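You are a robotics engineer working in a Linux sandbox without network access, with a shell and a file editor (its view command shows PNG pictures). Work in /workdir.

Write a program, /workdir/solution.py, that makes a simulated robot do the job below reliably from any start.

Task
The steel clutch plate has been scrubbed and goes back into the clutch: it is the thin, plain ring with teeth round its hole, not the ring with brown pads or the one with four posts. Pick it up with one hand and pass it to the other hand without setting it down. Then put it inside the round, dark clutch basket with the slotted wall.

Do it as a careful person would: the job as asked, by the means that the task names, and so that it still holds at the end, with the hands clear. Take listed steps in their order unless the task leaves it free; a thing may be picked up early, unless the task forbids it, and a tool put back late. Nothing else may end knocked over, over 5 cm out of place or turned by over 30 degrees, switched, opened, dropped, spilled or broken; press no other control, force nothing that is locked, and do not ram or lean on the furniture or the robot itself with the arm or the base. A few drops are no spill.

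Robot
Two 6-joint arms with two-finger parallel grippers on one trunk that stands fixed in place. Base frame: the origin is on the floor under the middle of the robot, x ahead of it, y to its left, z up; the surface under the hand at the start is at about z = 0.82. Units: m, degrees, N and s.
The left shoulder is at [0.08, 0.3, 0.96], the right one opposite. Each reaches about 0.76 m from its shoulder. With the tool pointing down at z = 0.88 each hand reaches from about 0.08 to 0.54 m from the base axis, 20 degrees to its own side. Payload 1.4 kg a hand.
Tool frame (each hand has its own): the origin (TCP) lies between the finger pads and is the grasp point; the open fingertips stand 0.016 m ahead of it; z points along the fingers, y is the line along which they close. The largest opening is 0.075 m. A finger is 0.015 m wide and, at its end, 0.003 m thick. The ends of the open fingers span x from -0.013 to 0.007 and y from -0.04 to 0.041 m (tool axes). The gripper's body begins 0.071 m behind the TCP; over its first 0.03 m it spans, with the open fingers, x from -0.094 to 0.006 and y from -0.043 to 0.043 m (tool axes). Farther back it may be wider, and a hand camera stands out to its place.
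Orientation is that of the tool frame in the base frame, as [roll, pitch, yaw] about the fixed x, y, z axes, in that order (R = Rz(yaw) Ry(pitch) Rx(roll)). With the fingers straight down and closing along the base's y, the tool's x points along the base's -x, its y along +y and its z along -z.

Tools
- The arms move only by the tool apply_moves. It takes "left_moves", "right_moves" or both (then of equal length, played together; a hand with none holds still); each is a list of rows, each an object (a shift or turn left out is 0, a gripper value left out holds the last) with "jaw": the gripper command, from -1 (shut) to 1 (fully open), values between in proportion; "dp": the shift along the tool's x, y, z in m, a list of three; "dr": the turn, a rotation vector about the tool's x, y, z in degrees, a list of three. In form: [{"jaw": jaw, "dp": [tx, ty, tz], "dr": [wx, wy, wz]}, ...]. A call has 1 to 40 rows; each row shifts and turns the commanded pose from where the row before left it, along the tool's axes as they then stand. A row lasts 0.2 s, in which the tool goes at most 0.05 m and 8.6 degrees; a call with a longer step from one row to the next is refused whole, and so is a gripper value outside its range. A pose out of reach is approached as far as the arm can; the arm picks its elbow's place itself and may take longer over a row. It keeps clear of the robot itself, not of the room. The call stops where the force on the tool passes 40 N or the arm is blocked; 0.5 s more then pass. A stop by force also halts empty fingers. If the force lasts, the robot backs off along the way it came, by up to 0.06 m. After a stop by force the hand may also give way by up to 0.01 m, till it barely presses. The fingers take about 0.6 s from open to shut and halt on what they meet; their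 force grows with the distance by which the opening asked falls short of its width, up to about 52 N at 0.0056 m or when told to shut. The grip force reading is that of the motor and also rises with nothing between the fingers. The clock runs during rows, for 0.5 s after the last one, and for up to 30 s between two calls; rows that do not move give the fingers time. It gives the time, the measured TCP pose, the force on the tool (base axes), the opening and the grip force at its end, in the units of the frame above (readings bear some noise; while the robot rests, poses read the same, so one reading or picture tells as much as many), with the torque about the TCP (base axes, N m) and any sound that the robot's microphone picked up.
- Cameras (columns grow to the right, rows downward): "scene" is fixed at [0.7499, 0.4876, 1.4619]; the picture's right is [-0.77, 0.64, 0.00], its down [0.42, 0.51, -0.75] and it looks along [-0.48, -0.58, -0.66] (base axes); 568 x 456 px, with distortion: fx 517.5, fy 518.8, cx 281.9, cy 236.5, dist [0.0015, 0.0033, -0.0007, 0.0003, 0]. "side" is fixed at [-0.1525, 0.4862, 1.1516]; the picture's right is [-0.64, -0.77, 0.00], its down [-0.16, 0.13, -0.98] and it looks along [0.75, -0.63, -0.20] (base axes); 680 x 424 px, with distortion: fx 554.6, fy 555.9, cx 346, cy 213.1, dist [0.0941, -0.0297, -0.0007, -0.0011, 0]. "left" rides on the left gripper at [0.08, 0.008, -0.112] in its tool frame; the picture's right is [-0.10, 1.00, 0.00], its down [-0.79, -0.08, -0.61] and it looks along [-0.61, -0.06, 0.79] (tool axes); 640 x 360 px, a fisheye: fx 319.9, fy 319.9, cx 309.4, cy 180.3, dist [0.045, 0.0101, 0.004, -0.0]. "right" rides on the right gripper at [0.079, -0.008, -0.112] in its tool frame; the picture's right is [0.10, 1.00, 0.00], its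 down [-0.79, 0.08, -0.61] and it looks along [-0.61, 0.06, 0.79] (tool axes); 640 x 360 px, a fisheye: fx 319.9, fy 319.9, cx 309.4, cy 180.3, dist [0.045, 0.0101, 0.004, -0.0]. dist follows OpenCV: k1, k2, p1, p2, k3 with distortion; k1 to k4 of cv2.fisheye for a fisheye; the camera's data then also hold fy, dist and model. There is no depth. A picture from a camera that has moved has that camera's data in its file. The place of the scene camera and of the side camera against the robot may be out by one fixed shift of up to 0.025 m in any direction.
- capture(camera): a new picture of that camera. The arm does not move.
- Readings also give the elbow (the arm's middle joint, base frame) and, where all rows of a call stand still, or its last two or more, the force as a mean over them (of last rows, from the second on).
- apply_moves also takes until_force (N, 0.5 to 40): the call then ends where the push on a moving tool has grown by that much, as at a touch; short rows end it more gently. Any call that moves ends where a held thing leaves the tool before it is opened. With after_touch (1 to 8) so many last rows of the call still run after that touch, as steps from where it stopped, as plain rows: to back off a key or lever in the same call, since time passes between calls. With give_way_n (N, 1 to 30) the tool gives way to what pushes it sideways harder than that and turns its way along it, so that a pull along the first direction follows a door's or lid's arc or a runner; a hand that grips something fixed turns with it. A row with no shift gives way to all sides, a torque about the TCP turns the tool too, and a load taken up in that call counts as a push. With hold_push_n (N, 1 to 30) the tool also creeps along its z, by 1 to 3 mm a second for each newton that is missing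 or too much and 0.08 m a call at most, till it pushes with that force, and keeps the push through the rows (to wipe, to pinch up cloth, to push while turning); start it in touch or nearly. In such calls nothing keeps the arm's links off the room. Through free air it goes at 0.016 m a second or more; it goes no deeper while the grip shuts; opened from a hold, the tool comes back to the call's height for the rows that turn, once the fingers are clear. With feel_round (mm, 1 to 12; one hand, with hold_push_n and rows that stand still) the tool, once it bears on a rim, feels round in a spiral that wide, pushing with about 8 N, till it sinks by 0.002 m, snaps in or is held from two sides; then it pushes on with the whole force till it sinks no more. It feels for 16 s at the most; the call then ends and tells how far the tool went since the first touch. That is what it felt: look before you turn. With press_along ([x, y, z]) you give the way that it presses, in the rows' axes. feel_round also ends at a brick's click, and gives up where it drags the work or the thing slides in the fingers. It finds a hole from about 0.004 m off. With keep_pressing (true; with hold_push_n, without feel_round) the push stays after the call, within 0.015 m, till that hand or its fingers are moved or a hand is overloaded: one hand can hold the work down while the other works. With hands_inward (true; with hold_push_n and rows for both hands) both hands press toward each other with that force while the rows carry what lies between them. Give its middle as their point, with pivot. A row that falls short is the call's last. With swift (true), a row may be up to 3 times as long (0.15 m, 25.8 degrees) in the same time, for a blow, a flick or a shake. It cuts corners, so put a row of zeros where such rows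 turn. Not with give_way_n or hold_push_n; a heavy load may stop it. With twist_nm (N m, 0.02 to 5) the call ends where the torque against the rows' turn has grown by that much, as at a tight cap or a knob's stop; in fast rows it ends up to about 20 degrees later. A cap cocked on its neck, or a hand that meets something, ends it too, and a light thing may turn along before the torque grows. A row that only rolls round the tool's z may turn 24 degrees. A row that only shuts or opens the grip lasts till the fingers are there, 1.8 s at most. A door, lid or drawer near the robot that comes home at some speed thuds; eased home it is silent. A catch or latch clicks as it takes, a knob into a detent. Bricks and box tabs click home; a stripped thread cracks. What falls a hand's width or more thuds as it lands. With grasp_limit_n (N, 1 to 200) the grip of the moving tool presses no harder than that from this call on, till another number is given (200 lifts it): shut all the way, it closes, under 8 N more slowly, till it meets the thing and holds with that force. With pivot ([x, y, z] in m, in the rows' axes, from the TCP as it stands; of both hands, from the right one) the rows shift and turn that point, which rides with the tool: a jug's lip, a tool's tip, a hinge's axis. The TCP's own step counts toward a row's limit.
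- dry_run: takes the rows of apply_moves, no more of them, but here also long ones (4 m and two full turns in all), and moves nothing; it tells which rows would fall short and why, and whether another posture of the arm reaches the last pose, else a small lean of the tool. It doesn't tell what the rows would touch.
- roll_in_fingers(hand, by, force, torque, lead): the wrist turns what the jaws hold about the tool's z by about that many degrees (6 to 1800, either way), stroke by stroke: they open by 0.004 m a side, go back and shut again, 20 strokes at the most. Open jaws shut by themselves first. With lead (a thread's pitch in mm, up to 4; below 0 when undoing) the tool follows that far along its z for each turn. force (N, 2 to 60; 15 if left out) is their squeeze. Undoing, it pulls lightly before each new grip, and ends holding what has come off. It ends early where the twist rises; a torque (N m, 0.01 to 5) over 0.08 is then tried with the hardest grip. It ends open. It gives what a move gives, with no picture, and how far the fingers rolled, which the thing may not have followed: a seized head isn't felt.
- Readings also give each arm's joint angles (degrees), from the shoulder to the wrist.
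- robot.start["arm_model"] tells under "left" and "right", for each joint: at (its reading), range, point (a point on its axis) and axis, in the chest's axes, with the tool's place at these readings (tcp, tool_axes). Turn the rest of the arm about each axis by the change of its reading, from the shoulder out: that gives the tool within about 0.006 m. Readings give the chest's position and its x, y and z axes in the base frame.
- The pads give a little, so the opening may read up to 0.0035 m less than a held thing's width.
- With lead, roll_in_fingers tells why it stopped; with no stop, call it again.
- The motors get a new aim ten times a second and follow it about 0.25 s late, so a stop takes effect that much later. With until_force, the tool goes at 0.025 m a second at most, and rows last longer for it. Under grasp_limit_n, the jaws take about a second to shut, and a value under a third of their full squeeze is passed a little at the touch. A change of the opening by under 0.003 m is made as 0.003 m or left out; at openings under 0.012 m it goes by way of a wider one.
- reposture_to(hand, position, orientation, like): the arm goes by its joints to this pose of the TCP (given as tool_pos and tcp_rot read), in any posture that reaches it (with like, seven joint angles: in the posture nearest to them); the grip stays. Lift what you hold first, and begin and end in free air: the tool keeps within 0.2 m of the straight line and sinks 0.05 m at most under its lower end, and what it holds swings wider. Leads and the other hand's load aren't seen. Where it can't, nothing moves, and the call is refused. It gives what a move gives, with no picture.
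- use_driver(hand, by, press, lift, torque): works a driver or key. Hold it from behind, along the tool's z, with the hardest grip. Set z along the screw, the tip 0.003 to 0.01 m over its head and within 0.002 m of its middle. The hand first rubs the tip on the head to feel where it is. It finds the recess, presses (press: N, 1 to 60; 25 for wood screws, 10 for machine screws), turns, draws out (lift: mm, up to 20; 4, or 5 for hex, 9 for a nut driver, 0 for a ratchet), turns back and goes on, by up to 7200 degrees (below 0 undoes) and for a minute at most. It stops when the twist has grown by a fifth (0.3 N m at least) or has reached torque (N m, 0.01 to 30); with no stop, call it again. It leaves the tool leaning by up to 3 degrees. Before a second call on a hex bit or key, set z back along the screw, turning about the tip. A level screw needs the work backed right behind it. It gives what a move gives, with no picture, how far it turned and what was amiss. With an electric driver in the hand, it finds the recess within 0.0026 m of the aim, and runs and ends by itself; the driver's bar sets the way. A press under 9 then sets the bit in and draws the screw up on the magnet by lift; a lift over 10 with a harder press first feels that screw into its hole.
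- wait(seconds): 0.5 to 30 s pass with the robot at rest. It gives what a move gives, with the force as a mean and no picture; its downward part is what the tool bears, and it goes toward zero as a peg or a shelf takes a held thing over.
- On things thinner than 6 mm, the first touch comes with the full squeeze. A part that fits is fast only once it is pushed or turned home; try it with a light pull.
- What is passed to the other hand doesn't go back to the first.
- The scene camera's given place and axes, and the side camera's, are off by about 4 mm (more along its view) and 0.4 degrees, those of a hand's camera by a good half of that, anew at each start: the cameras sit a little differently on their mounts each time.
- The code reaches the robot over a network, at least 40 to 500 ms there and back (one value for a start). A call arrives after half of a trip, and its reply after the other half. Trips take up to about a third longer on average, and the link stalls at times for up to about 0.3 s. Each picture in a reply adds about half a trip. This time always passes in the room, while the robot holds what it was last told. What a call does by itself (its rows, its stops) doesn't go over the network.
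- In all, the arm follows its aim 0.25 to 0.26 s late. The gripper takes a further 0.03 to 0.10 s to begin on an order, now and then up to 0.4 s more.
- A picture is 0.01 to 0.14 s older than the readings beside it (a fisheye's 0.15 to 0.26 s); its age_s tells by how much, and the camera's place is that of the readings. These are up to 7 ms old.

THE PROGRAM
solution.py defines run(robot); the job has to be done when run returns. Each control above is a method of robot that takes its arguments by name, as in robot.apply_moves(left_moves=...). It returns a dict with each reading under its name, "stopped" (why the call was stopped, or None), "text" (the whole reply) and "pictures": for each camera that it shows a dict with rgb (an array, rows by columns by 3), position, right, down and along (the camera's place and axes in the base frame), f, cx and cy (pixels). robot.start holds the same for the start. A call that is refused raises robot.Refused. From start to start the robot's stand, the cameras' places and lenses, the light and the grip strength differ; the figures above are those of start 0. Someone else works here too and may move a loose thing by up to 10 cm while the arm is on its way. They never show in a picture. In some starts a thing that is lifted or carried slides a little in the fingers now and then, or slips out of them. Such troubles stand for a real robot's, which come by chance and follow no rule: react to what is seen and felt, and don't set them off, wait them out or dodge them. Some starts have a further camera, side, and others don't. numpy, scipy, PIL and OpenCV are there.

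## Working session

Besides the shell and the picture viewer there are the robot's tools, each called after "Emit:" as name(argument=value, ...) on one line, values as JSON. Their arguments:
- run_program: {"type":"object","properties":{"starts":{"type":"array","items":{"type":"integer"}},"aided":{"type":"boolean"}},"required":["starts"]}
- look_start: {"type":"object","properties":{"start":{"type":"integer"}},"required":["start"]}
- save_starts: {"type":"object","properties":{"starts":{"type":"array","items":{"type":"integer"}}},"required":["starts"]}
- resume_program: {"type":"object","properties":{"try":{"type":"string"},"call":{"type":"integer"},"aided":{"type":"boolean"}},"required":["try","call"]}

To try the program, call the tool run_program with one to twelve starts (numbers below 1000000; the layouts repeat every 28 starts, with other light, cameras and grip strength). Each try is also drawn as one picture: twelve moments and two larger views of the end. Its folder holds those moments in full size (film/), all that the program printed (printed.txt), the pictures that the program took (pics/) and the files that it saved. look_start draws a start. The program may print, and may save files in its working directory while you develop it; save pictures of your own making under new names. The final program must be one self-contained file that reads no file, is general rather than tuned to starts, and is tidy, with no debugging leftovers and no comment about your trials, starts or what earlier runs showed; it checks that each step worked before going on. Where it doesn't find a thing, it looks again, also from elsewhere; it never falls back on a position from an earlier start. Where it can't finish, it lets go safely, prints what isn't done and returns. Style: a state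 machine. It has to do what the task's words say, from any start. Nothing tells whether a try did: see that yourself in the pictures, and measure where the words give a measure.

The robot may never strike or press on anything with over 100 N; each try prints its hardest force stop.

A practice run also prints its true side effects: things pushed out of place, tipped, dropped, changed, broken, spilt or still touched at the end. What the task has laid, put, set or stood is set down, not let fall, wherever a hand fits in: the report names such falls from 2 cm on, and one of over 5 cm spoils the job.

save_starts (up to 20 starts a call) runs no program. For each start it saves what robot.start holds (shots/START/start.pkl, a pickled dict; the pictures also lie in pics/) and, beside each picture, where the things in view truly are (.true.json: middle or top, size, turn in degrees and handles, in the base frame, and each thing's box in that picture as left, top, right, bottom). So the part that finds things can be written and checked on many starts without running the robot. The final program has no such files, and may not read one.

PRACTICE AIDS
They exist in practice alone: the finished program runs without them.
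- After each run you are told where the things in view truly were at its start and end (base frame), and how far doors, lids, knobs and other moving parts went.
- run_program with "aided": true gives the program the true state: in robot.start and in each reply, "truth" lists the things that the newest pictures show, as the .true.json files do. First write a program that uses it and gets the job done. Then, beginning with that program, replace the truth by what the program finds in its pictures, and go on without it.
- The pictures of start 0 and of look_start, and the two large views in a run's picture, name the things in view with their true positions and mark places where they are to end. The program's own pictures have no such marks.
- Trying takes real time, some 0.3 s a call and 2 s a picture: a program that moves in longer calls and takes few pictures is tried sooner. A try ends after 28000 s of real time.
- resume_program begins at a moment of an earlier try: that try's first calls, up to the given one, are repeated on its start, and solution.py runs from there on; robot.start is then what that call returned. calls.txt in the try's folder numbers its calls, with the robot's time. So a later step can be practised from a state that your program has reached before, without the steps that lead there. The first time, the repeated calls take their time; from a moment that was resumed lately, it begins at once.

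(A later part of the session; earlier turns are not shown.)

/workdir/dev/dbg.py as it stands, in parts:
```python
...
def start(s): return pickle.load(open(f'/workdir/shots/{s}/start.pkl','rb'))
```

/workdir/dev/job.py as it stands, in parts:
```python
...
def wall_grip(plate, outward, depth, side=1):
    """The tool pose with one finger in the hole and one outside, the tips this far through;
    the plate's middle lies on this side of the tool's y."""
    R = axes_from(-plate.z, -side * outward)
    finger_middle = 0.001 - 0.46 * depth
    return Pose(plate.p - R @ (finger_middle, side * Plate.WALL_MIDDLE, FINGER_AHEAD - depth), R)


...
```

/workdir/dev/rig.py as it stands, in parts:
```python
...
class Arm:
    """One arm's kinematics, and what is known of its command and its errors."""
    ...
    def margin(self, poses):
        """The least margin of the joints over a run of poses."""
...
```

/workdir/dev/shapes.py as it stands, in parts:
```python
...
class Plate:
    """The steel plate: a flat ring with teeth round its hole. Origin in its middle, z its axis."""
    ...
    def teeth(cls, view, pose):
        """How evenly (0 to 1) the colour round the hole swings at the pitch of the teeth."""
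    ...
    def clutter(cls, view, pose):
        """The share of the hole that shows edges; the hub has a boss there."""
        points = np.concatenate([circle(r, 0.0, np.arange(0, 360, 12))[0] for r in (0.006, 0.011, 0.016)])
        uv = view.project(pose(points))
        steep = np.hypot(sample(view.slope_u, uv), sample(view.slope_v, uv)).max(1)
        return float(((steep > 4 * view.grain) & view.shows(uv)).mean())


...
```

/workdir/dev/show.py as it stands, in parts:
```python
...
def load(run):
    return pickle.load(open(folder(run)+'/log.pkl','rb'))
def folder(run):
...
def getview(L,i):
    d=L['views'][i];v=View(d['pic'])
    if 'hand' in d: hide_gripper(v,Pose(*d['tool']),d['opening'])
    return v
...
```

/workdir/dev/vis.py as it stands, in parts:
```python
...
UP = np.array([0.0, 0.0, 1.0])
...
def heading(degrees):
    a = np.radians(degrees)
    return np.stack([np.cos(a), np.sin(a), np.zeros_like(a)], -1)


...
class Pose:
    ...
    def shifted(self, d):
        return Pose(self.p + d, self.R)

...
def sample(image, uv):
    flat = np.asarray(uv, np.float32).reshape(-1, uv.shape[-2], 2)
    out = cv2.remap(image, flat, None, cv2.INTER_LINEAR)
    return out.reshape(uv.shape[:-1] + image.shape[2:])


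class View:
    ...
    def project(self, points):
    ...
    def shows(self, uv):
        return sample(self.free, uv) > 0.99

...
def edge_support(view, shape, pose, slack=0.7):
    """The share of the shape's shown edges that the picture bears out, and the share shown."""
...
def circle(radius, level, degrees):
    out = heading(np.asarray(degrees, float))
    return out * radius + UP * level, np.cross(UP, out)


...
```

Emit:
run_program(starts=[4,5,6,7,8,9])

```text
start 4: the program ran to its end; ended at 130 s after 68 calls; force stops 0; side effects: none; picture: runs/013_start4/film.png
truly, at the start (base frame, m): steel clutch plate middle [0.57, 0.2, 0.931], turned 0.0 degrees; clutch basket top [0.53, -0.15, 0.825], turned 0.0 degrees; brake cable box middle [0.57, 0.2, 0.875], turned 90.0 degrees; clutch basket middle [0.53, -0.15, 0.84], turned 0.0 degrees; friction disc middle [0.628, 0.341, 0.828], turned 26.0 degrees; friction disc middle [0.628, 0.343, 0.825], turned 13.0 degrees; friction disc middle [0.628, 0.345, 0.822], turned 0.0 degrees; wash tray middle [0.668, -0.255, 0.847], turned 90.0 degrees; green nylon brush middle [0.648, -0.082, 0.83], turned 0.0 degrees; sprocket cover middle [0.661, -0.543, 0.834], turned 88.0 degrees; yellow wire brush middle [0.643, -0.039, 0.83], turned -8.0 degrees; red rag middle [0.678, 0.57, 0.823], its own corners [[0.582, 0.436, 0.821], [0.8, 0.47, 0.821], [0.771, 0.704, 0.821], [0.548, 0.673, 0.821]], 99% lying open; clutch hub middle [0.768, 0.07, 0.837], turned 0.0 degrees
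truly, at the end (base frame, m): steel clutch plate middle [0.531, -0.15, 0.826], turned 51.0 degrees; clutch basket top [0.532, -0.15, 0.825], turned 0.0 degrees; clutch basket middle [0.532, -0.15, 0.84], turned 0.0 degrees; green nylon brush middle [0.648, -0.082, 0.83], turned 0.0 degrees; wash tray middle [0.668, -0.255, 0.847], turned 90.0 degrees; yellow wire brush middle [0.643, -0.039, 0.83], turned -8.0 degrees; brake cable box middle [0.57, 0.2, 0.875], turned 90.0 degrees; friction disc middle [0.628, 0.341, 0.828], turned 26.0 degrees; friction disc middle [0.628, 0.343, 0.825], turned 13.0 degrees; friction disc middle [0.628, 0.345, 0.822], turned 0.0 degrees; oil dish middle [0.828, -0.07, 0.838], turned 0.0 degrees; clutch hub middle [0.768, 0.07, 0.837], turned 0.0 degrees; sprocket cover middle [0.661, -0.543, 0.834], turned 88.0 degrees; purple-label oil bottle middle [0.928, -0.19, 0.919], turned -90.0 degrees; red cap middle [0.928, -0.19, 1.01], turned -90.0 degrees
survey locate_plate pinch [Setback: TEST slip.] regroup offer take hand_over locate_basket lower release verify finish [Done: the plate was passed from hand to hand and lies flat in the basket.]

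start 5: the program ran to its end; ended at 123 s after 71 calls; force stops 0; side effects: none; picture: runs/013_start5/film.png
truly, at the start (base frame, m): steel clutch plate middle [0.52, 0.25, 0.931], turned 0.0 degrees; clutch basket top [0.48, -0.1, 0.825], turned 0.0 degrees; clutch basket middle [0.48, -0.1, 0.84], turned 0.0 degrees; brake cable box middle [0.52, 0.25, 0.875], turned 90.0 degrees; wash tray middle [0.618, -0.205, 0.847], turned 90.0 degrees; sprocket cover middle [0.611, -0.493, 0.834], turned 88.0 degrees; friction disc middle [0.578, 0.391, 0.828], turned 26.0 degrees; friction disc middle [0.578, 0.393, 0.825], turned 13.0 degrees; friction disc middle [0.578, 0.395, 0.822], turned 0.0 degrees; green nylon brush middle [0.598, -0.032, 0.83], turned 0.0 degrees; yellow wire brush middle [0.593, 0.011, 0.83], turned -8.0 degrees
truly, at the end (base frame, m): steel clutch plate middle [0.529, 0.253, 0.931], turned 7.0 degrees; clutch basket top [0.48, -0.1, 0.825], turned 0.0 degrees; brake cable box middle [0.521, 0.249, 0.875], turned 90.0 degrees; friction disc middle [0.578, 0.391, 0.828], turned 26.0 degrees; friction disc middle [0.578, 0.393, 0.825], turned 13.0 degrees; friction disc middle [0.578, 0.395, 0.822], turned 0.0 degrees; clutch basket middle [0.48, -0.1, 0.84], turned 0.0 degrees; wash tray middle [0.618, -0.205, 0.847], turned 90.0 degrees; clutch hub middle [0.718, 0.12, 0.837], turned 0.0 degrees; yellow wire brush middle [0.593, 0.011, 0.83], turned -8.0 degrees; sprocket cover middle [0.611, -0.493, 0.834], turned 88.0 degrees; green nylon brush middle [0.598, -0.032, 0.83], turned 0.0 degrees; clutch bolt middle [0.839, 0.245, 0.828], turned 8.0 degrees; clutch bolt middle [0.839, 0.275, 0.828], turned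 -12.0 degrees
survey locate_plate pinch offer [Setback: TEST slip.] regroup locate_plate pick_by_wall [Setback: the plate lies out of the left hand's reach.] regroup locate_plate pick_by_wall [Setback: the plate lies out of the left hand's reach.] regroup locate_plate pick_by_wall [Setback: the plate lies out of the left hand's reach.] regroup locate_plate pick_by_wall [Setback: the plate lies out of the left hand's reach.] regroup locate_plate pick_by_wall [Setback: the plate lies out of the left hand's reach.] regroup locate_plate pick_by_wall [Setback: the plate lies out of the left hand's reach.] regroup locate_plate pick_by_wall [Setback: the plate lies out of the left hand's reach.] regroup locate_plate pick_by_wall [Setback: the plate lies out of the left hand's reach.] regroup locate_plate pick_by_wall [Setback: the plate lies out of the left hand's reach.] regroup locate_plate pick_by_wall [Setback: the plate lies out of the left hand's reach.] regroup locate_plate pick_by_wall [Setback: the plate lies out of the left hand's reach.] give_up [Not done: the plate has not been passed to the other hand or put in the basket.]

start 6: the program ran to its end; ended at 81 s after 46 calls; force stops 0; side effects: none; picture: runs/013_start6/film.png
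truly, at the start (base frame, m): steel clutch plate middle [0.52, 0.2, 0.931], turned 0.0 degrees; clutch basket top [0.48, -0.15, 0.825], turned 0.0 degrees; brake cable box middle [0.52, 0.2, 0.875], turned 90.0 degrees; clutch basket middle [0.48, -0.15, 0.84], turned 0.0 degrees; friction disc middle [0.578, 0.341, 0.828], turned 26.0 degrees; friction disc middle [0.578, 0.343, 0.825], turned 13.0 degrees; friction disc middle [0.578, 0.345, 0.822], turned 0.0 degrees; wash tray middle [0.618, -0.255, 0.847], turned 90.0 degrees; right workbench drawer middle [0.521, -0.277, 0.678], slid to 0.0 (shut 0.0, open 0.545); green nylon brush middle [0.598, -0.082, 0.83], turned 0.0 degrees; sprocket cover middle [0.611, -0.543, 0.834], turned 88.0 degrees; yellow wire brush middle [0.593, -0.039, 0.83], turned -8.0 degrees; red rag middle [0.628, 0.57, 0.823], its own corners [[0.532, 0.436, 0.821], [0.75, 0.47, 0.821], [0.721, 0.704, 0.821], [0.498, 0.673, 0.821]], 99% lying open; clutch hub middle [0.718, 0.07, 0.837], turned 0.0 degrees; oil dish middle [0.778, -0.07, 0.838], turned 0.0 degrees; clutch bolt middle [0.839, 0.225, 0.828], turned -12.0 degrees
truly, at the end (base frame, m): steel clutch plate middle [0.481, -0.149, 0.826], turned 61.0 degrees; clutch basket top [0.48, -0.15, 0.825], turned 0.0 degrees; clutch basket middle [0.48, -0.15, 0.84], turned 0.0 degrees; green nylon brush middle [0.598, -0.082, 0.83], turned 0.0 degrees; wash tray middle [0.618, -0.255, 0.847], turned 90.0 degrees; yellow wire brush middle [0.593, -0.039, 0.83], turned -8.0 degrees; brake cable box middle [0.52, 0.2, 0.875], turned 90.0 degrees; friction disc middle [0.578, 0.341, 0.828], turned 26.0 degrees; friction disc middle [0.578, 0.343, 0.825], turned 13.0 degrees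; friction disc middle [0.578, 0.345, 0.822], turned 0.0 degrees; right workbench drawer middle [0.521, -0.277, 0.678], slid to 0.0 (shut 0.0, open 0.545); oil dish middle [0.778, -0.07, 0.838], turned 0.0 degrees; clutch hub middle [0.718, 0.07, 0.837], turned 0.0 degrees; sprocket cover middle [0.611, -0.543, 0.834], turned 88.0 degrees; red rag middle [0.628, 0.57, 0.823], its own corners [[0.532, 0.436, 0.821], [0.75, 0.47, 0.821], [0.721, 0.704, 0.821], [0.498, 0.673, 0.821]], 99% lying open; red cap middle [0.878, -0.19, 1.01], turned -90.0 degrees
truly, parts that move: right workbench drawer slides from 0 (shut) to 545 (open) mm: 0 at the start, 0 to 0 on the way, 0 at the end
survey locate_plate pinch offer take hand_over locate_basket lower [Setback: TEST slip.] regroup finish [Done: the plate was passed from hand to hand and lies flat in the basket.]

start 7: the program ran to its end; ended at 89 s after 46 calls; force stops 0; side effects: none; picture: runs/013_start7/film.png
truly, at the start (base frame, m): steel clutch plate middle [0.57, 0.2, 0.931], turned 0.0 degrees; clutch basket top [0.53, -0.15, 0.825], turned 0.0 degrees; brake cable box middle [0.57, 0.2, 0.875], turned 90.0 degrees; clutch basket middle [0.53, -0.15, 0.84], turned 0.0 degrees; friction disc middle [0.628, 0.341, 0.828], turned 26.0 degrees; friction disc middle [0.628, 0.343, 0.825], turned 13.0 degrees; friction disc middle [0.628, 0.345, 0.822], turned 0.0 degrees; right workbench drawer middle [0.571, -0.277, 0.678], slid to 0.0 (shut 0.0, open 0.545); wash tray middle [0.668, -0.255, 0.847], turned 90.0 degrees; left workbench drawer middle [0.571, 0.418, 0.678], slid to 0.0 (shut 0.0, open 0.545); green nylon brush middle [0.648, -0.082, 0.83], turned 0.0 degrees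; sprocket cover middle [0.661, -0.543, 0.834], turned 88.0 degrees; yellow wire brush middle [0.643, -0.039, 0.83], turned -8.0 degrees; red rag middle [0.678, 0.57, 0.823], its own corners [[0.582, 0.436, 0.821], [0.8, 0.47, 0.821], [0.771, 0.704, 0.821], [0.548, 0.673, 0.821]], 99% lying open; clutch hub middle [0.768, 0.07, 0.837], turned 0.0 degrees
truly, at the end (base frame, m): steel clutch plate middle [0.53, -0.149, 0.826], turned 48.0 degrees; clutch basket top [0.53, -0.15, 0.825], turned 0.0 degrees; clutch basket middle [0.53, -0.15, 0.84], turned 0.0 degrees; wash tray middle [0.668, -0.255, 0.847], turned 90.0 degrees; green nylon brush middle [0.648, -0.082, 0.83], turned 0.0 degrees; yellow wire brush middle [0.643, -0.039, 0.83], turned -8.0 degrees; brake cable box middle [0.57, 0.2, 0.875], turned 90.0 degrees; right workbench drawer middle [0.571, -0.277, 0.678], slid to 0.0 (shut 0.0, open 0.545); friction disc middle [0.628, 0.341, 0.828], turned 26.0 degrees; friction disc middle [0.628, 0.343, 0.825], turned 13.0 degrees; friction disc middle [0.628, 0.345, 0.822], turned 0.0 degrees; oil dish middle [0.828, -0.07, 0.838], turned 0.0 degrees; clutch hub middle [0.768, 0.07, 0.837], turned 0.0 degrees; left workbench drawer middle [0.571, 0.418, 0.678], slid to 0.0 (shut 0.0, open 0.545); sprocket cover middle [0.661, -0.543, 0.834], turned 88.0 degrees; red cap middle [0.928, -0.19, 1.01], turned -90.0 degrees
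truly, parts that move: right workbench drawer slides from 0 (shut) to 545 (open) mm: 0 at the start, 0 to 0 on the way, 0 at the end; left workbench drawer slides from 0 (shut) to 545 (open) mm: 0 at the start, 0 to 0 on the way, 0 at the end
survey locate_plate pinch offer take hand_over locate_basket lower [Setback: TEST slip.] regroup finish [Done: the plate was passed from hand to hand and lies flat in the basket.]

start 8: the program ran to its end; ended at 563 s after 317 calls; force stops 0; side effects: none; picture: runs/013_start8/film.png
truly, at the start (base frame, m): steel clutch plate middle [0.52, 0.25, 0.931], turned 0.0 degrees; clutch basket top [0.48, -0.1, 0.825], turned 0.0 degrees; brake cable box middle [0.52, 0.25, 0.875], turned 90.0 degrees; clutch basket middle [0.48, -0.1, 0.84], turned 0.0 degrees; wash tray middle [0.618, -0.205, 0.847], turned 90.0 degrees; friction disc middle [0.578, 0.391, 0.828], turned 26.0 degrees; sprocket cover middle [0.611, -0.493, 0.834], turned 88.0 degrees; friction disc middle [0.578, 0.393, 0.825], turned 13.0 degrees; green nylon brush middle [0.598, -0.032, 0.83], turned 0.0 degrees; yellow wire brush middle [0.593, 0.011, 0.83], turned -8.0 degrees
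truly, at the end (base frame, m): steel clutch plate middle [0.459, -0.082, 0.861], turned 41.0 degrees; clutch basket top [0.48, -0.1, 0.825], turned 0.0 degrees; brake cable box middle [0.52, 0.25, 0.875], turned 90.0 degrees; friction disc middle [0.578, 0.391, 0.828], turned 26.0 degrees; friction disc middle [0.578, 0.393, 0.825], turned 13.0 degrees; friction disc middle [0.578, 0.395, 0.822], turned 0.0 degrees; clutch basket middle [0.48, -0.1, 0.84], turned 0.0 degrees; yellow wire brush middle [0.593, 0.011, 0.83], turned -8.0 degrees
survey locate_plate pinch offer take hand_over locate_basket lower [Setback: TEST slip.] regroup [Setback: the basket is nowhere to be seen.] regroup [Setback: the basket is nowhere to be seen.] regroup [Setback: the basket is nowhere to be seen.] regroup [Setback: the basket is nowhere to be seen.] regroup [Setback: the basket is nowhere to be seen.] regroup [Setback: the basket is nowhere to be seen.] regroup [Setback: the basket is nowhere to be seen.] regroup [Setback: the basket is nowhere to be seen.] regroup [Setback: the basket is nowhere to be seen.] regroup [Setback: the basket is nowhere to be seen.] regroup [Setback: the basket is nowhere to be seen.] give_up [Not done: the plate has not been put in the basket.]

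start 9: the program ran to its end; ended at 285 s after 146 calls; force stops 0; side effects: cable box tipped; cable box was pushed out of place; picture: runs/013_start9/film.png
truly, at the start (base frame, m): steel clutch plate middle [0.52, 0.2, 0.931], turned 0.0 degrees; clutch basket top [0.48, -0.15, 0.825], turned 0.0 degrees; brake cable box middle [0.52, 0.2, 0.875], turned 90.0 degrees; clutch basket middle [0.48, -0.15, 0.84], turned 0.0 degrees; friction disc middle [0.578, 0.341, 0.828], turned 26.0 degrees; friction disc middle [0.578, 0.343, 0.825], turned 13.0 degrees; friction disc middle [0.578, 0.345, 0.822], turned 0.0 degrees; wash tray middle [0.618, -0.255, 0.847], turned 90.0 degrees; green nylon brush middle [0.598, -0.082, 0.83], turned 0.0 degrees; sprocket cover middle [0.611, -0.543, 0.834], turned 88.0 degrees; yellow wire brush middle [0.593, -0.039, 0.83], turned -8.0 degrees; red rag middle [0.628, 0.57, 0.823], its own corners [[0.532, 0.436, 0.821], [0.75, 0.47, 0.821], [0.721, 0.704, 0.821], [0.498, 0.673, 0.821]], 99% lying open; clutch hub middle [0.718, 0.07, 0.837], turned 0.0 degrees; oil dish middle [0.778, -0.07, 0.838], turned 0.0 degrees; clutch bolt middle [0.839, 0.225, 0.828], turned -12.0 degrees
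truly, at the end (base frame, m): steel clutch plate middle [0.6, 0.183, 0.821], turned 0.0 degrees; clutch basket top [0.48, -0.15, 0.825], turned 0.0 degrees; brake cable box middle [0.441, 0.189, 0.84], turned 96.0 degrees; friction disc middle [0.59, 0.334, 0.828], turned 27.0 degrees; friction disc middle [0.59, 0.34, 0.825], turned 10.0 degrees; friction disc middle [0.588, 0.342, 0.822], turned -1.0 degrees; clutch hub middle [0.718, 0.07, 0.837], turned 0.0 degrees; clutch basket middle [0.48, -0.15, 0.84], turned 0.0 degrees; yellow wire brush middle [0.593, -0.039, 0.83], turned -8.0 degrees; green nylon brush middle [0.598, -0.082, 0.83], turned 0.0 degrees; clutch bolt middle [0.839, 0.195, 0.828], turned 8.0 degrees; clutch bolt middle [0.839, 0.225, 0.828], turned -12.0 degrees; wash tray middle [0.618, -0.255, 0.847], turned 90.0 degrees; bolt dish middle [0.858, 0.21, 0.834], turned 0.0 degrees; clutch spring middle [0.853, 0.105, 0.835], turned 0.0 degrees; clutch bolt middle [0.875, 0.195, 0.828], turned 18.0 degrees
truly, parts that move: degreaser spray trigger turns from 0 (shut) to 20 (open) degrees: -0 at the start, -0 to -0 on the way, -0 at the end
survey locate_plate pinch offer [Setback: TEST slip.] regroup locate_plate pick_by_wall [Setback: the left arm has no free way to its next pose.] regroup locate_plate pick_by_wall [Setback: the left hand did not close on the plate.] regroup locate_plate pick_by_wall [Setback: the left hand did not close on the plate.] regroup locate_plate pick_by_wall [Setback: the left hand did not close on the plate.] regroup locate_plate pick_by_wall [Setback: the plate lies out of the left hand's reach.] regroup locate_plate pick_by_wall [Setback: the left arm has no free way to its next pose.] regroup locate_plate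 pick_by_wall [Setback: the left hand did not close on the plate.] regroup locate_plate pick_by_wall [Setback: the plate lies out of the left hand's reach.] regroup locate_plate pick_by_wall [Setback: the plate lies out of the left hand's reach.] regroup locate_plate pick_by_wall [Setback: the plate lies out of the left hand's reach.] regroup locate_plate pick_by_wall [Setback: the plate lies out of the left hand's reach.] give_up [Not done: the plate has not been passed to the other hand or put in the basket.]
```

```bash
cd /workdir; sed -n '/TEST/,$p' runs/013_start9/trace.txt | cut -c1-170 | head -70; python3 dev/show.py 13:9 5,6,7,8,9,10 3 1
```

```text
Setback: TEST slip.
== regroup
#24 t47.6 l n2 [ 437.  237. 1023.]  F[ 4. -0. -1.] w0.0 g39.1 JAW
#25 t50.5 r n9 [ 340. -303. 1008.] err [-0.2 -3.  -1.5] 0.5 F[-2.  1. -2.] w0.0749 g0.0
== locate_plate
#26 t58.8 l n37 [440. 233. 956.] err [-1.1  1.7  1.3] 0.8 F[ 7. -0.  1.] w0.0 g39.0
  v6 Plate [580.1 344.7 823.2] lean 2.2 sup [0.66 1.  ] teeth 0.07 clut 0.06 intool [-91.  134.1 153.1] n [-0.22 -0.   -0.98]
== pick_by_wall
#29 t63.4 l n2 [440. 234. 956.]  F[-1. -1.  1.] w0.0498 g0.1 JAW
Setback: the left arm has no free way to its next pose.
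== regroup
#30 t65.5 r n3 [ 340. -296. 1008.] err [-0.4  4.3 -1.4] 0.3 F[-2. -1. -0.] w0.0749 g0.1
== locate_plate
#31 t68.8 l n11 [523. 341. 952.] err [1.4 1.1 1.6] 0.3 F[ 6. -0.  2.] w0.0498 g0.0
  v7 Plate [580.  344.2 822.9] lean 1.8 sup [0.71 1.  ] teeth 0.17 clut 0.01 intool [-14.5  -0.9 140.8] n [-0.33 -0.02 -0.94]
== pick_by_wall
#34 t72.7 l n2 [523. 341. 952.]  F[ 7. -1.  1.] w0.0498 g0.0 JAW
#35 t80.0 l n30 [551. 315. 910.] err [ 0.1 -0.2  3. ] 0.5 F[-9. -1. -1.] w0.0498 g0.0
  v8 Plate [576.7 343.4 824.9] lean 0.8 sup [0.73 0.9 ] teeth 0.08 clut 0.00 intool [-15.4 -34.8  85.6] n [-0.01  0.   -1.  ]
#38 t83.4 l n5 [542. 330. 861.] err [ 1.2  0.  -3.5] 0.3 F[ 5.  0. -1.] w0.0498 g0.1
  v9 Plate [577.7 343.3 825.4] lean 0.8 sup [0.74 0.87] teeth 0.13 clut 0.00 intool [  0.2 -38.8  35.1] n [-0.  0. -1.]
#41 t86.6 l n4 [540. 331. 849.] err [-1.6  0.8  0.1] 0.4 F[7. 1. 1.] w0.0498 g0.1
#42 t87.8 l n2 [541. 330. 847.] err [-0.5  0.2 -2.1] 0.3 F[-8. -0. -2.] w0.0498 g0.0
#43 t89.1 l n2 [541. 330. 850.] err [-0.5 -0.3  0.8] 0.2 F[-3. -0. -1.] w0.0498 g0.1
  v10 Plate [577.7 340.7 825.4] lean 0.9 sup [0.75 0.86] teeth 0.02 clut 0.01 intool [  2.4 -38.9  23.8] n [-0. -0. -1.]
#46 t92.3 l n4 [545. 329. 843.] err [3.6 1.2 9.6] 0.8 F[-1.  1.  3.] w0.0498 g0.1
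#47 t94.1 l n4 [544. 325. 843.]  F[-4. -1.  2.] w0.0152 g53.8 JAW
#48 t95.9 l n2 [545. 326. 844.]  F[1. 0. 1.] w0.0502 g0.0 JAW
Setback: the left hand did not close on the plate.
== regroup
#49 t98.0 l n6 [541. 324. 893.] err [ 0.5 -3.5 -0.6] 0.8 F[-3. -1. -2.] w0.0502 g0.1
#50 t99.5 r n3 [ 340. -301. 1009.] err [-0.1 -1.4 -0.3] 0.3 F[-0.  1. -2.] w0.0749 g0.0
== locate_plate
#51 t106.8 l n30 [518. 338. 955.] err [-1.2  2.   2. ] 0.6 F[8. 1. 2.] w0.0502 g0.0
  v11 Plate [577.  340.3 822.5] lean 1.6 sup [0.71 1.  ] teeth 0.06 clut 0.03 intool [-15.5  -3.5 144.1] n [-0.33 -0.   -0.94]
== pick_by_wall
#54 t110.7 l n2 [518. 338. 955.]  F[4. 0. 0.] w0.0502 g0.1 JAW
#55 t118.0 l n29 [548. 312. 911.] err [ 0.4 -0.1  4.1] 0.4 F[4. 1. 2.] w0.0502 g0.1
  v12 Plate [574.2 340.7 824.5] lean 1.1 sup [0.7 0.9] teeth 0.10 clut 0.00 intool [-16.2 -35.8  86.1] n [-0.01 -0.   -1.  ]
#58 t121.4 l n5 [539. 327. 858.] err [ 0.6 -0.2 -5.9] 0.3 F[12.  1.  0.] w0.0502 g0.1
  v13 Plate [574.6 341.8 825.5] lean 0.9 sup [0.73 0.87] teeth 0.18 clut 0.00 intool [ -0.9 -40.   31.3] n [-0.    0.01 -1.  ]
#61 t124.4 l n3 [539. 328. 850.] err [0.5 0.2 1.5] 0.5 F[ 6.  1. -0.] w0.0502 g0.0
  v14 Plate [574.8 341.5 825.5] lean 0.9 sup [0.74 0.86] teeth 0.15 clut 0.00 intool [  0.3 -38.8  24.3] n [-0.  0. -1.]
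#64 t127.8 l n5 [539. 329. 835.] err [0.8 0.5 0.7] 0.7 F[-8. -2.  0.] w0.0502 g0.0
#65 t129.6 l n4 [538. 329. 835.]  F[2. 1. 2.] w0.0224 g54.4 JAW
#66 t131.0 l n2 [538. 328. 835.]  F[-4.  0.  2.] w0.0505 g0.0 JAW
Setback: the left hand did not close on the plate.
== regroup
#67 t133.0 l n6 [538. 328. 892.] err [-1.1  0.3 -1.8] 0.6 F[ 0. -0. -2.] w0.0505 g0.1
#68 t134.6 r n3 [ 340. -300. 1010.] err [-0.3  0.1  0.4] 0.3 F[-1. -0. -0.] w0.0749 g0.0
== locate_plate
#69 t142.0 l n31 [517. 335. 955.] err [ 0.8 -1.8  2. ] 0.4 F[6. 0. 2.] w0.0505 g0.1
  v15 Plate [583.3 341.1 822.6] lean 1.7 sup [0.71 1.  ] teeth 0.10 clut 0.04 intool [-22.9   1.7 146.4] n [-0.33 -0.02 -0.94]
== pick_by_wall
#72 t145.8 l n2 [517. 335. 955.]  F[ 6. -1.  1.] w0.0505 g0.1 JAW
#73 t153.0 l n29 [553. 369. 908.] err [-0.5  1.6 -0.2] 0.5 F[-7. -0. -1.] w0.0505 g0.0
  v16 Plate [579.6 340.7 823.5] lean 2.6 sup [0.76 0.9 ] teeth 0.07 clut 0.01 intool [-18.6  36.6  83. ] n [-0.02  0.   -1.  ]
#76 t156.4 l n5 [547. 354. 867.] err [3.5 1.1 2.9] 0.4 F[8. 2. 0.] w0.0505 g0.1
  v17 Plate [580.5 339.6 824.8] lean 2.7 sup [0.76 0.88] teeth 0.04 clut 0.00 intool [-2.8 37.2 40.8] n [-0.  0. -1.]
#79 t159.7 l n5 [550. 353. 866.] err [ 5.9  1.2 16.9] 2.6 F[5. 3. 7.] w0.0505 g0.1
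#80 t161.6 l n5 [549. 354. 864.] err [ 5.   1.9 15.3] 2.2 F[ 2.  2. 11.] w0.0505 g0.0
#81 t163.4 l n5 [548. 353. 863.] err [ 4.2  1.5 14.1] 1.8 F[ 1.  4. 15.] w0.0508 g0.1
  v18 Plate [579.8 339.3 822.1] lean 2.9 sup [0.77 0.88] teeth 0.02 clut 0.00 intool [-4.3 34.4 40.8] n [ 0.01  0.04 -1.  ]
#84 t167.2 l n7 [548. 352. 860.] err [ 5.3  0.2 28.4] 2.2 F[-4.  4. 24.] w0.0508 g2.1
#85 t169.2 l n4 [564. 347. 859.]  F[-1.  3. 23.] w0.0 g40.4 JAW
#86 t170.8 l n2 [589. 340. 865.]  F[ 6.  1. 23.] w0.0502 g0.0 JAW
Setback: the left hand did not close on the plate.
== regroup
#87 t172.8 l n6 [524. 347. 862.] err [ -8.2  -5.6 -29.1] 4.3 F[-1.  1.  2.] w0.0508 g0.0
#88 t174.4 r n3 [ 340. -300. 1010.] err [ 0.1 -0.4  0.6] 0.2 F[ 0. -0.  1.] w0.0749 g0.1
```

View /tmp/a.png

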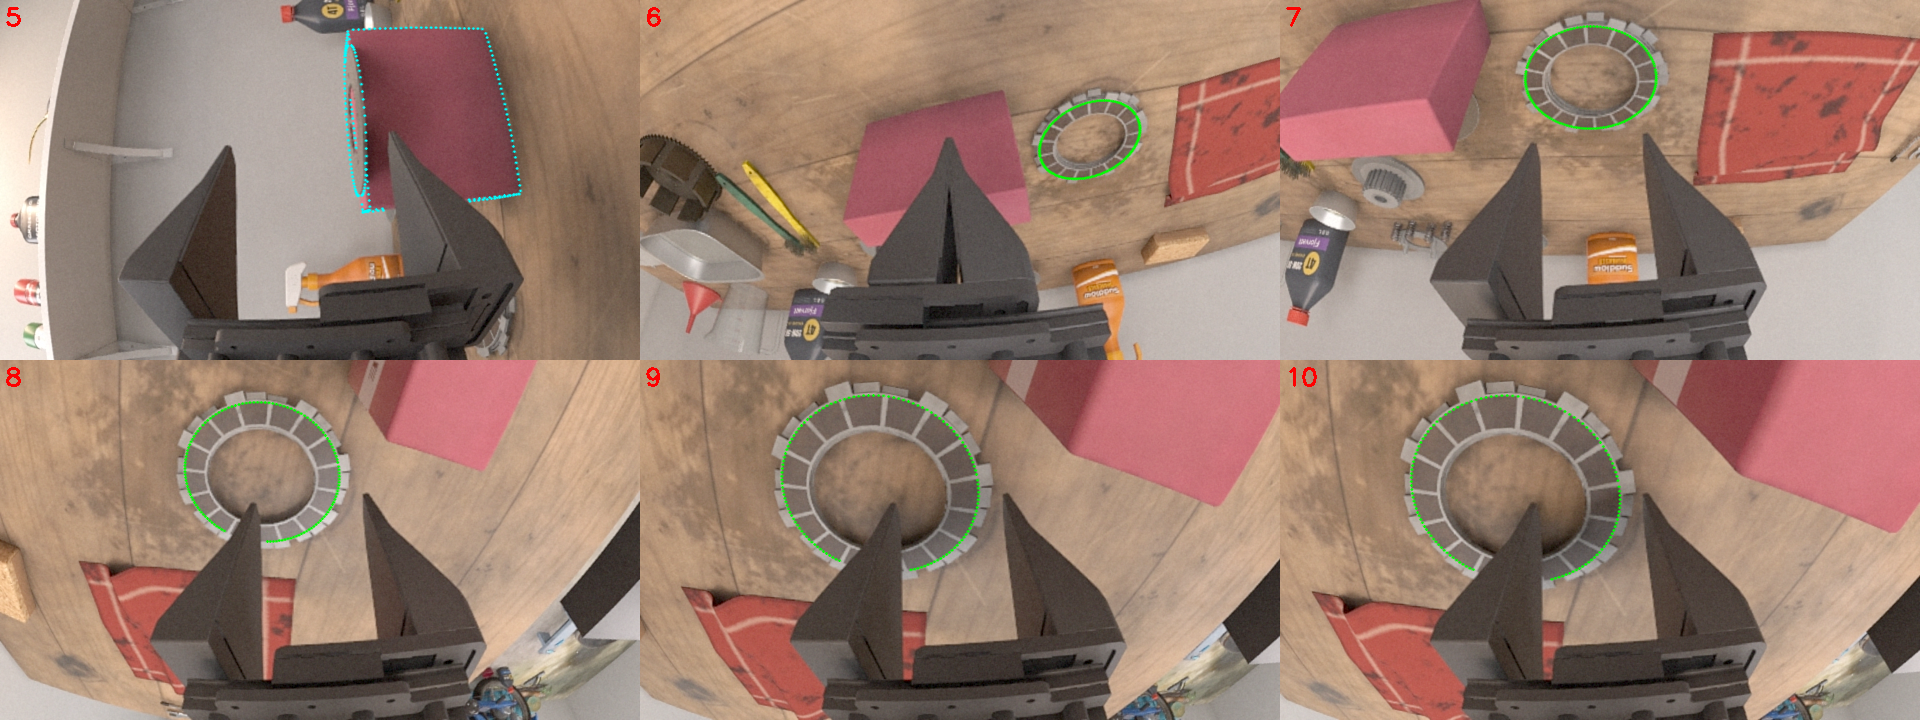

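```bash
cd /workdir/dev; cat > t11.py <<'E'
from show import *
st=start(0);A=Arm('left',st)
for z in (.821,.861,.931):
  for r in (.40,.44,.47,.50,.53,.56):
    P=Pose((0.08+r,0.25,z));m=[]
    for outward in heading(np.arange(0.0, 360.0, 20.0)):
        for side in (1,-1):
            g=wall_grip(P,outward,.002,side); m.append((A.margin([g,g.shifted(UP*.07)]),A.margin([g,g.shifted(UP*.03)])))
    m=np.array(m);print(z,r,(m>2).sum(0),m.max(0).round())
E
python3 t11.py; cat > t12.py <<'E'
from show import *
import multiprocessing as mp
def feats(v,p):
    pts=np.concatenate([circle(r,0.,np.arange(0,360,3))[0] for r in (.037,.042,.047)])
    uv=v.project(p(pts));sh=v.shows(uv)
    steep=np.hypot(sample(v.slope_u,uv),sample(v.slope_v,uv)).max(1)
    st=np.arange(-.002,.0021,.001)
    t2=max(Plate.teeth(v,p@Pose((x,y,0))) for x in st for y in st)
    return np.round([edge_support(v,Plate,p)[0],Plate.teeth(v,p),t2,Plate.clutter(v,p),(steep[sh]>4*v.grain).mean(),(steep[sh]>.04).mean(),v.grain],2)
def job(d):
    L=pickle.load(open(d+'/log.pkl','rb'));out=[]
    for f in L['fits']:
        if f[2]=='Plate' and f[3] is not None:
            v=getview(L,f[0]);p=Pose(*f[3]);fr=p.p[1]>.31 and p.p[2]<.86
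            out.append(('fric' if fr else 'scene' if v.fixed else 'held' if f[6] else 'hand',feats(v,p),d[-11:],f[0]))
    return out
with mp.Pool(2) as p: R=sum(p.map(job,sorted(glob.glob('/workdir/runs/01[0-3]_*'))),[])
print('sup teeth teeth2 clut rough4g rough.04 grain')
for k in ('fric','scene','hand','held'):
    X=np.array([r[1] for r in R if r[0]==k]);print(k,len(X));print(np.percentile(X,[0,5,50,95,100],axis=0))
for r in sorted([r for r in R if r[0] in('hand',)],key=lambda r:r[1][2])[:6]: print(r)
for r in sorted([r for r in R if r[0] in('hand',)],key=lambda r:-r[1][4])[:6]: print(r)
E
python3 t12.py
```

```text
0.821 0.4 [25 25] [24. 31.]
0.821 0.44 [11 17] [19. 27.]
0.821 0.47 [ 7 10] [15. 22.]
0.821 0.5 [4 6] [ 8. 17.]
0.821 0.53 [0 3] [-3.  7.]
0.821 0.56 [0 0] [-90. -90.]
0.861 0.4 [15 25] [16. 24.]
0.861 0.44 [ 7 11] [11. 19.]
0.861 0.47 [3 7] [ 6. 15.]
0.861 0.5 [0 4] [-1.  8.]
0.861 0.53 [0 0] [-2. -2.]
0.861 0.56 [0 0] [-90. -90.]
0.931 0.4 [0 7] [-0.  9.]
0.931 0.44 [0 3] [-2.  5.]
0.931 0.47 [0 0] [-1. -1.]
0.931 0.5 [0 0] [-1. -1.]
0.931 0.53 [0 0] [-90. -90.]
0.931 0.56 [0 0] [-90. -90.]
sup teeth teeth2 clut rough4g rough.04 grain
fric 19
[[0.66  0.02  0.11  0.    0.32  0.41  0.01 ]
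 [0.687 0.02  0.11  0.    0.347 0.437 0.01 ]
 [0.73  0.07  0.15  0.    0.45  0.54  0.01 ]
 [0.77  0.171 0.234 0.042 0.605 0.686 0.011]
 [0.77  0.18  0.27  0.06  0.65  0.74  0.02 ]]
scene 27
[[0.6   0.03  0.09  0.    0.    0.01  0.01 ]
 [0.613 0.062 0.194 0.    0.    0.013 0.01 ]
 [0.76  0.34  0.49  0.    0.04  0.05  0.01 ]
 [0.894 0.72  0.72  0.077 0.114 0.157 0.02 ]
 [0.9   0.85  0.85  0.14  0.14  0.24  0.02 ]]
hand 52
[[0.52   0.     0.     0.     0.     0.     0.01  ]
 [0.7655 0.2355 0.4555 0.     0.     0.01   0.01  ]
 [0.84   0.595  0.61   0.02   0.04   0.05   0.01  ]
 [0.89   0.68   0.68   0.149  0.07   0.06   0.01  ]
 [0.91   0.73   0.83   0.16   0.1    0.16   0.02  ]]
held 262
[[0.65   0.07   0.34   0.     0.     0.     0.01  ]
 [0.7105 0.2905 0.531  0.     0.01   0.01   0.01  ]
 [0.81   0.7    0.76   0.23   0.06   0.06   0.01  ]
 [0.9395 0.9    0.91   0.4895 0.14   0.14   0.01  ]
 [0.97   0.94   0.94   0.7    0.18   0.17   0.02  ]]
('hand', array([0.78, 0.  , 0.  , 0.  , 0.1 , 0.15, 0.01]), '/013_start9', 36)
('hand', array([0.76, 0.  , 0.22, 0.  , 0.09, 0.16, 0.01]), '/013_start9', 30)
('hand', array([0.52, 0.23, 0.45, 0.  , 0.01, 0.01, 0.01]), '/013_start9', 35)
('hand', array([0.56, 0.26, 0.46, 0.  , 0.01, 0.02, 0.02]), '/013_start9', 29)
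('hand', array([0.77, 0.47, 0.47, 0.01, 0.  , 0.01, 0.02]), '/012_start2', 10)
('hand', array([0.85, 0.24, 0.47, 0.  , 0.  , 0.01, 0.01]), '/012_start3', 16)
('hand', array([0.78, 0.  , 0.  , 0.  , 0.1 , 0.15, 0.01]), '/013_start9', 36)
('hand', array([0.76, 0.  , 0.22, 0.  , 0.09, 0.16, 0.01]), '/013_start9', 30)
('hand', array([0.85, 0.65, 0.65, 0.03, 0.07, 0.05, 0.01]), '010_start12', 2)
('hand', array([0.89, 0.68, 0.68, 0.04, 0.07, 0.06, 0.01]), '011_start24', 2)
('hand', array([0.87, 0.66, 0.66, 0.  , 0.06, 0.06, 0.01]), '010_start15', 2)
('hand', array([0.88, 0.61, 0.61, 0.04, 0.06, 0.05, 0.01]), '011_start18', 2)
```

```bash
cd /workdir; python3 - <<'E'
import glob,re,numpy as np
R={}
for f in sorted(glob.glob('runs/01[0-2]_*/trace.txt')):
    st=None
    for l in open(f):
        if l.startswith('=='): st=l[3:].strip()
        m=re.match(r'#(\d+) t\S+ (\w) n(\d+) \[.*?\] err \[(.*?)\] (\S+)',l)
        if m: R.setdefault(st,[]).append((round(float(np.linalg.norm([float(x) for x in m[4].split()])),1),float(m[5]),int(m[3]),f[5:16],m[1]))
for k,v in R.items(): print(k,len(v),sorted(v)[-5:])
E
python3 dev/show.py 13:9 29,30,35,36 2 1
```

```text
survey 27 [(3.7, 0.2, 8, '011_start20', '5'), (3.7, 0.3, 7, '012_start1/', '5'), (3.7, 0.3, 15, '011_start27', '2'), (4.0, 0.8, 12, '012_start0/', '2'), (4.9, 0.2, 7, '010_start4/', '5')]
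locate_plate 29 [(3.6, 0.6, 28, '012_start0/', '23'), (3.7, 0.2, 11, '012_start2/', '5'), (4.0, 0.5, 13, '011_start20', '8'), (4.1, 0.9, 13, '010_start15', '5'), (4.6, 0.7, 6, '012_start3/', '11')]
pinch 113 [(6.6, 1.5, 9, '011_start18', '18'), (7.2, 1.1, 37, '011_start18', '9'), (7.9, 1.3, 9, '011_start22', '19'), (9.3, 1.3, 9, '011_start19', '18'), (9.8, 1.8, 9, '011_start25', '19')]
offer 24 [(3.4, 0.9, 26, '011_start23', '19'), (4.0, 0.2, 22, '011_start21', '22'), (4.0, 0.7, 52, '012_start1/', '47'), (18.8, 5.0, 59, '012_start0/', '64'), (125.1, 21.4, 14, '012_start1/', '22')]
take 88 [(4.4, 1.0, 9, '010_start15', '21'), (4.7, 0.6, 8, '010_start15', '27'), (4.8, 0.5, 6, '011_start27', '21'), (5.0, 0.5, 38, '012_start0/', '66'), (6.6, 1.0, 9, '011_start21', '24')]
hand_over 42 [(8.9, 2.2, 5, '012_start3/', '47'), (9.0, 2.1, 5, '011_start26', '38'), (9.6, 2.2, 5, '012_start2/', '32'), (10.0, 2.2, 5, '010_start13', '38'), (11.3, 3.9, 42, '012_start1/', '62')]
locate_basket 25 [(4.2, 0.8, 11, '010_start12', '37'), (4.7, 1.4, 8, '010_start13', '40'), (5.3, 1.0, 32, '010_start16', '51'), (7.4, 1.8, 56, '012_start0/', '82'), (45.3, 19.1, 1, '012_start2/', '34')]
lower 201 [(7.0, 0.8, 9, '010_start12', '57'), (7.0, 0.9, 7, '011_start19', '46'), (7.5, 1.1, 11, '010_start16', '44'), (8.7, 1.0, 7, '011_start21', '51'), (117.8, 76.9, 2, '012_start3/', '52')]
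release 22 [(4.2, 0.4, 13, '011_start20', '63'), (4.3, 0.3, 13, '011_start23', '64'), (4.5, 0.4, 13, '011_start27', '57'), (4.8, 0.5, 13, '010_start17', '60'), (5.2, 0.4, 13, '011_start22', '61')]
verify 26 [(3.5, 0.4, 25, '012_start2/', '89'), (3.5, 0.7, 25, '012_start3/', '107'), (3.6, 0.4, 19, '010_start14', '65'), (3.6, 0.5, 21, '010_start13', '67'), (3.6, 0.8, 19, '011_start21', '66')]
regroup 10 [(2.9, 0.5, 10, '012_start1/', '25'), (3.2, 0.8, 9, '012_start0/', '22'), (15.9, 2.0, 6, '010_start16', '49'), (27.2, 3.1, 45, '012_start0/', '80'), (38.8, 6.7, 6, '012_start0/', '78')]
pick_by_wall 32 [(7.9, 1.5, 13, '012_start2/', '60'), (8.0, 1.1, 13, '012_start1/', '43'), (11.9, 0.4, 4, '012_start1/', '41'), (12.4, 0.5, 4, '012_start0/', '38'), (13.3, 0.4, 4, '012_start0/', '58')]
```

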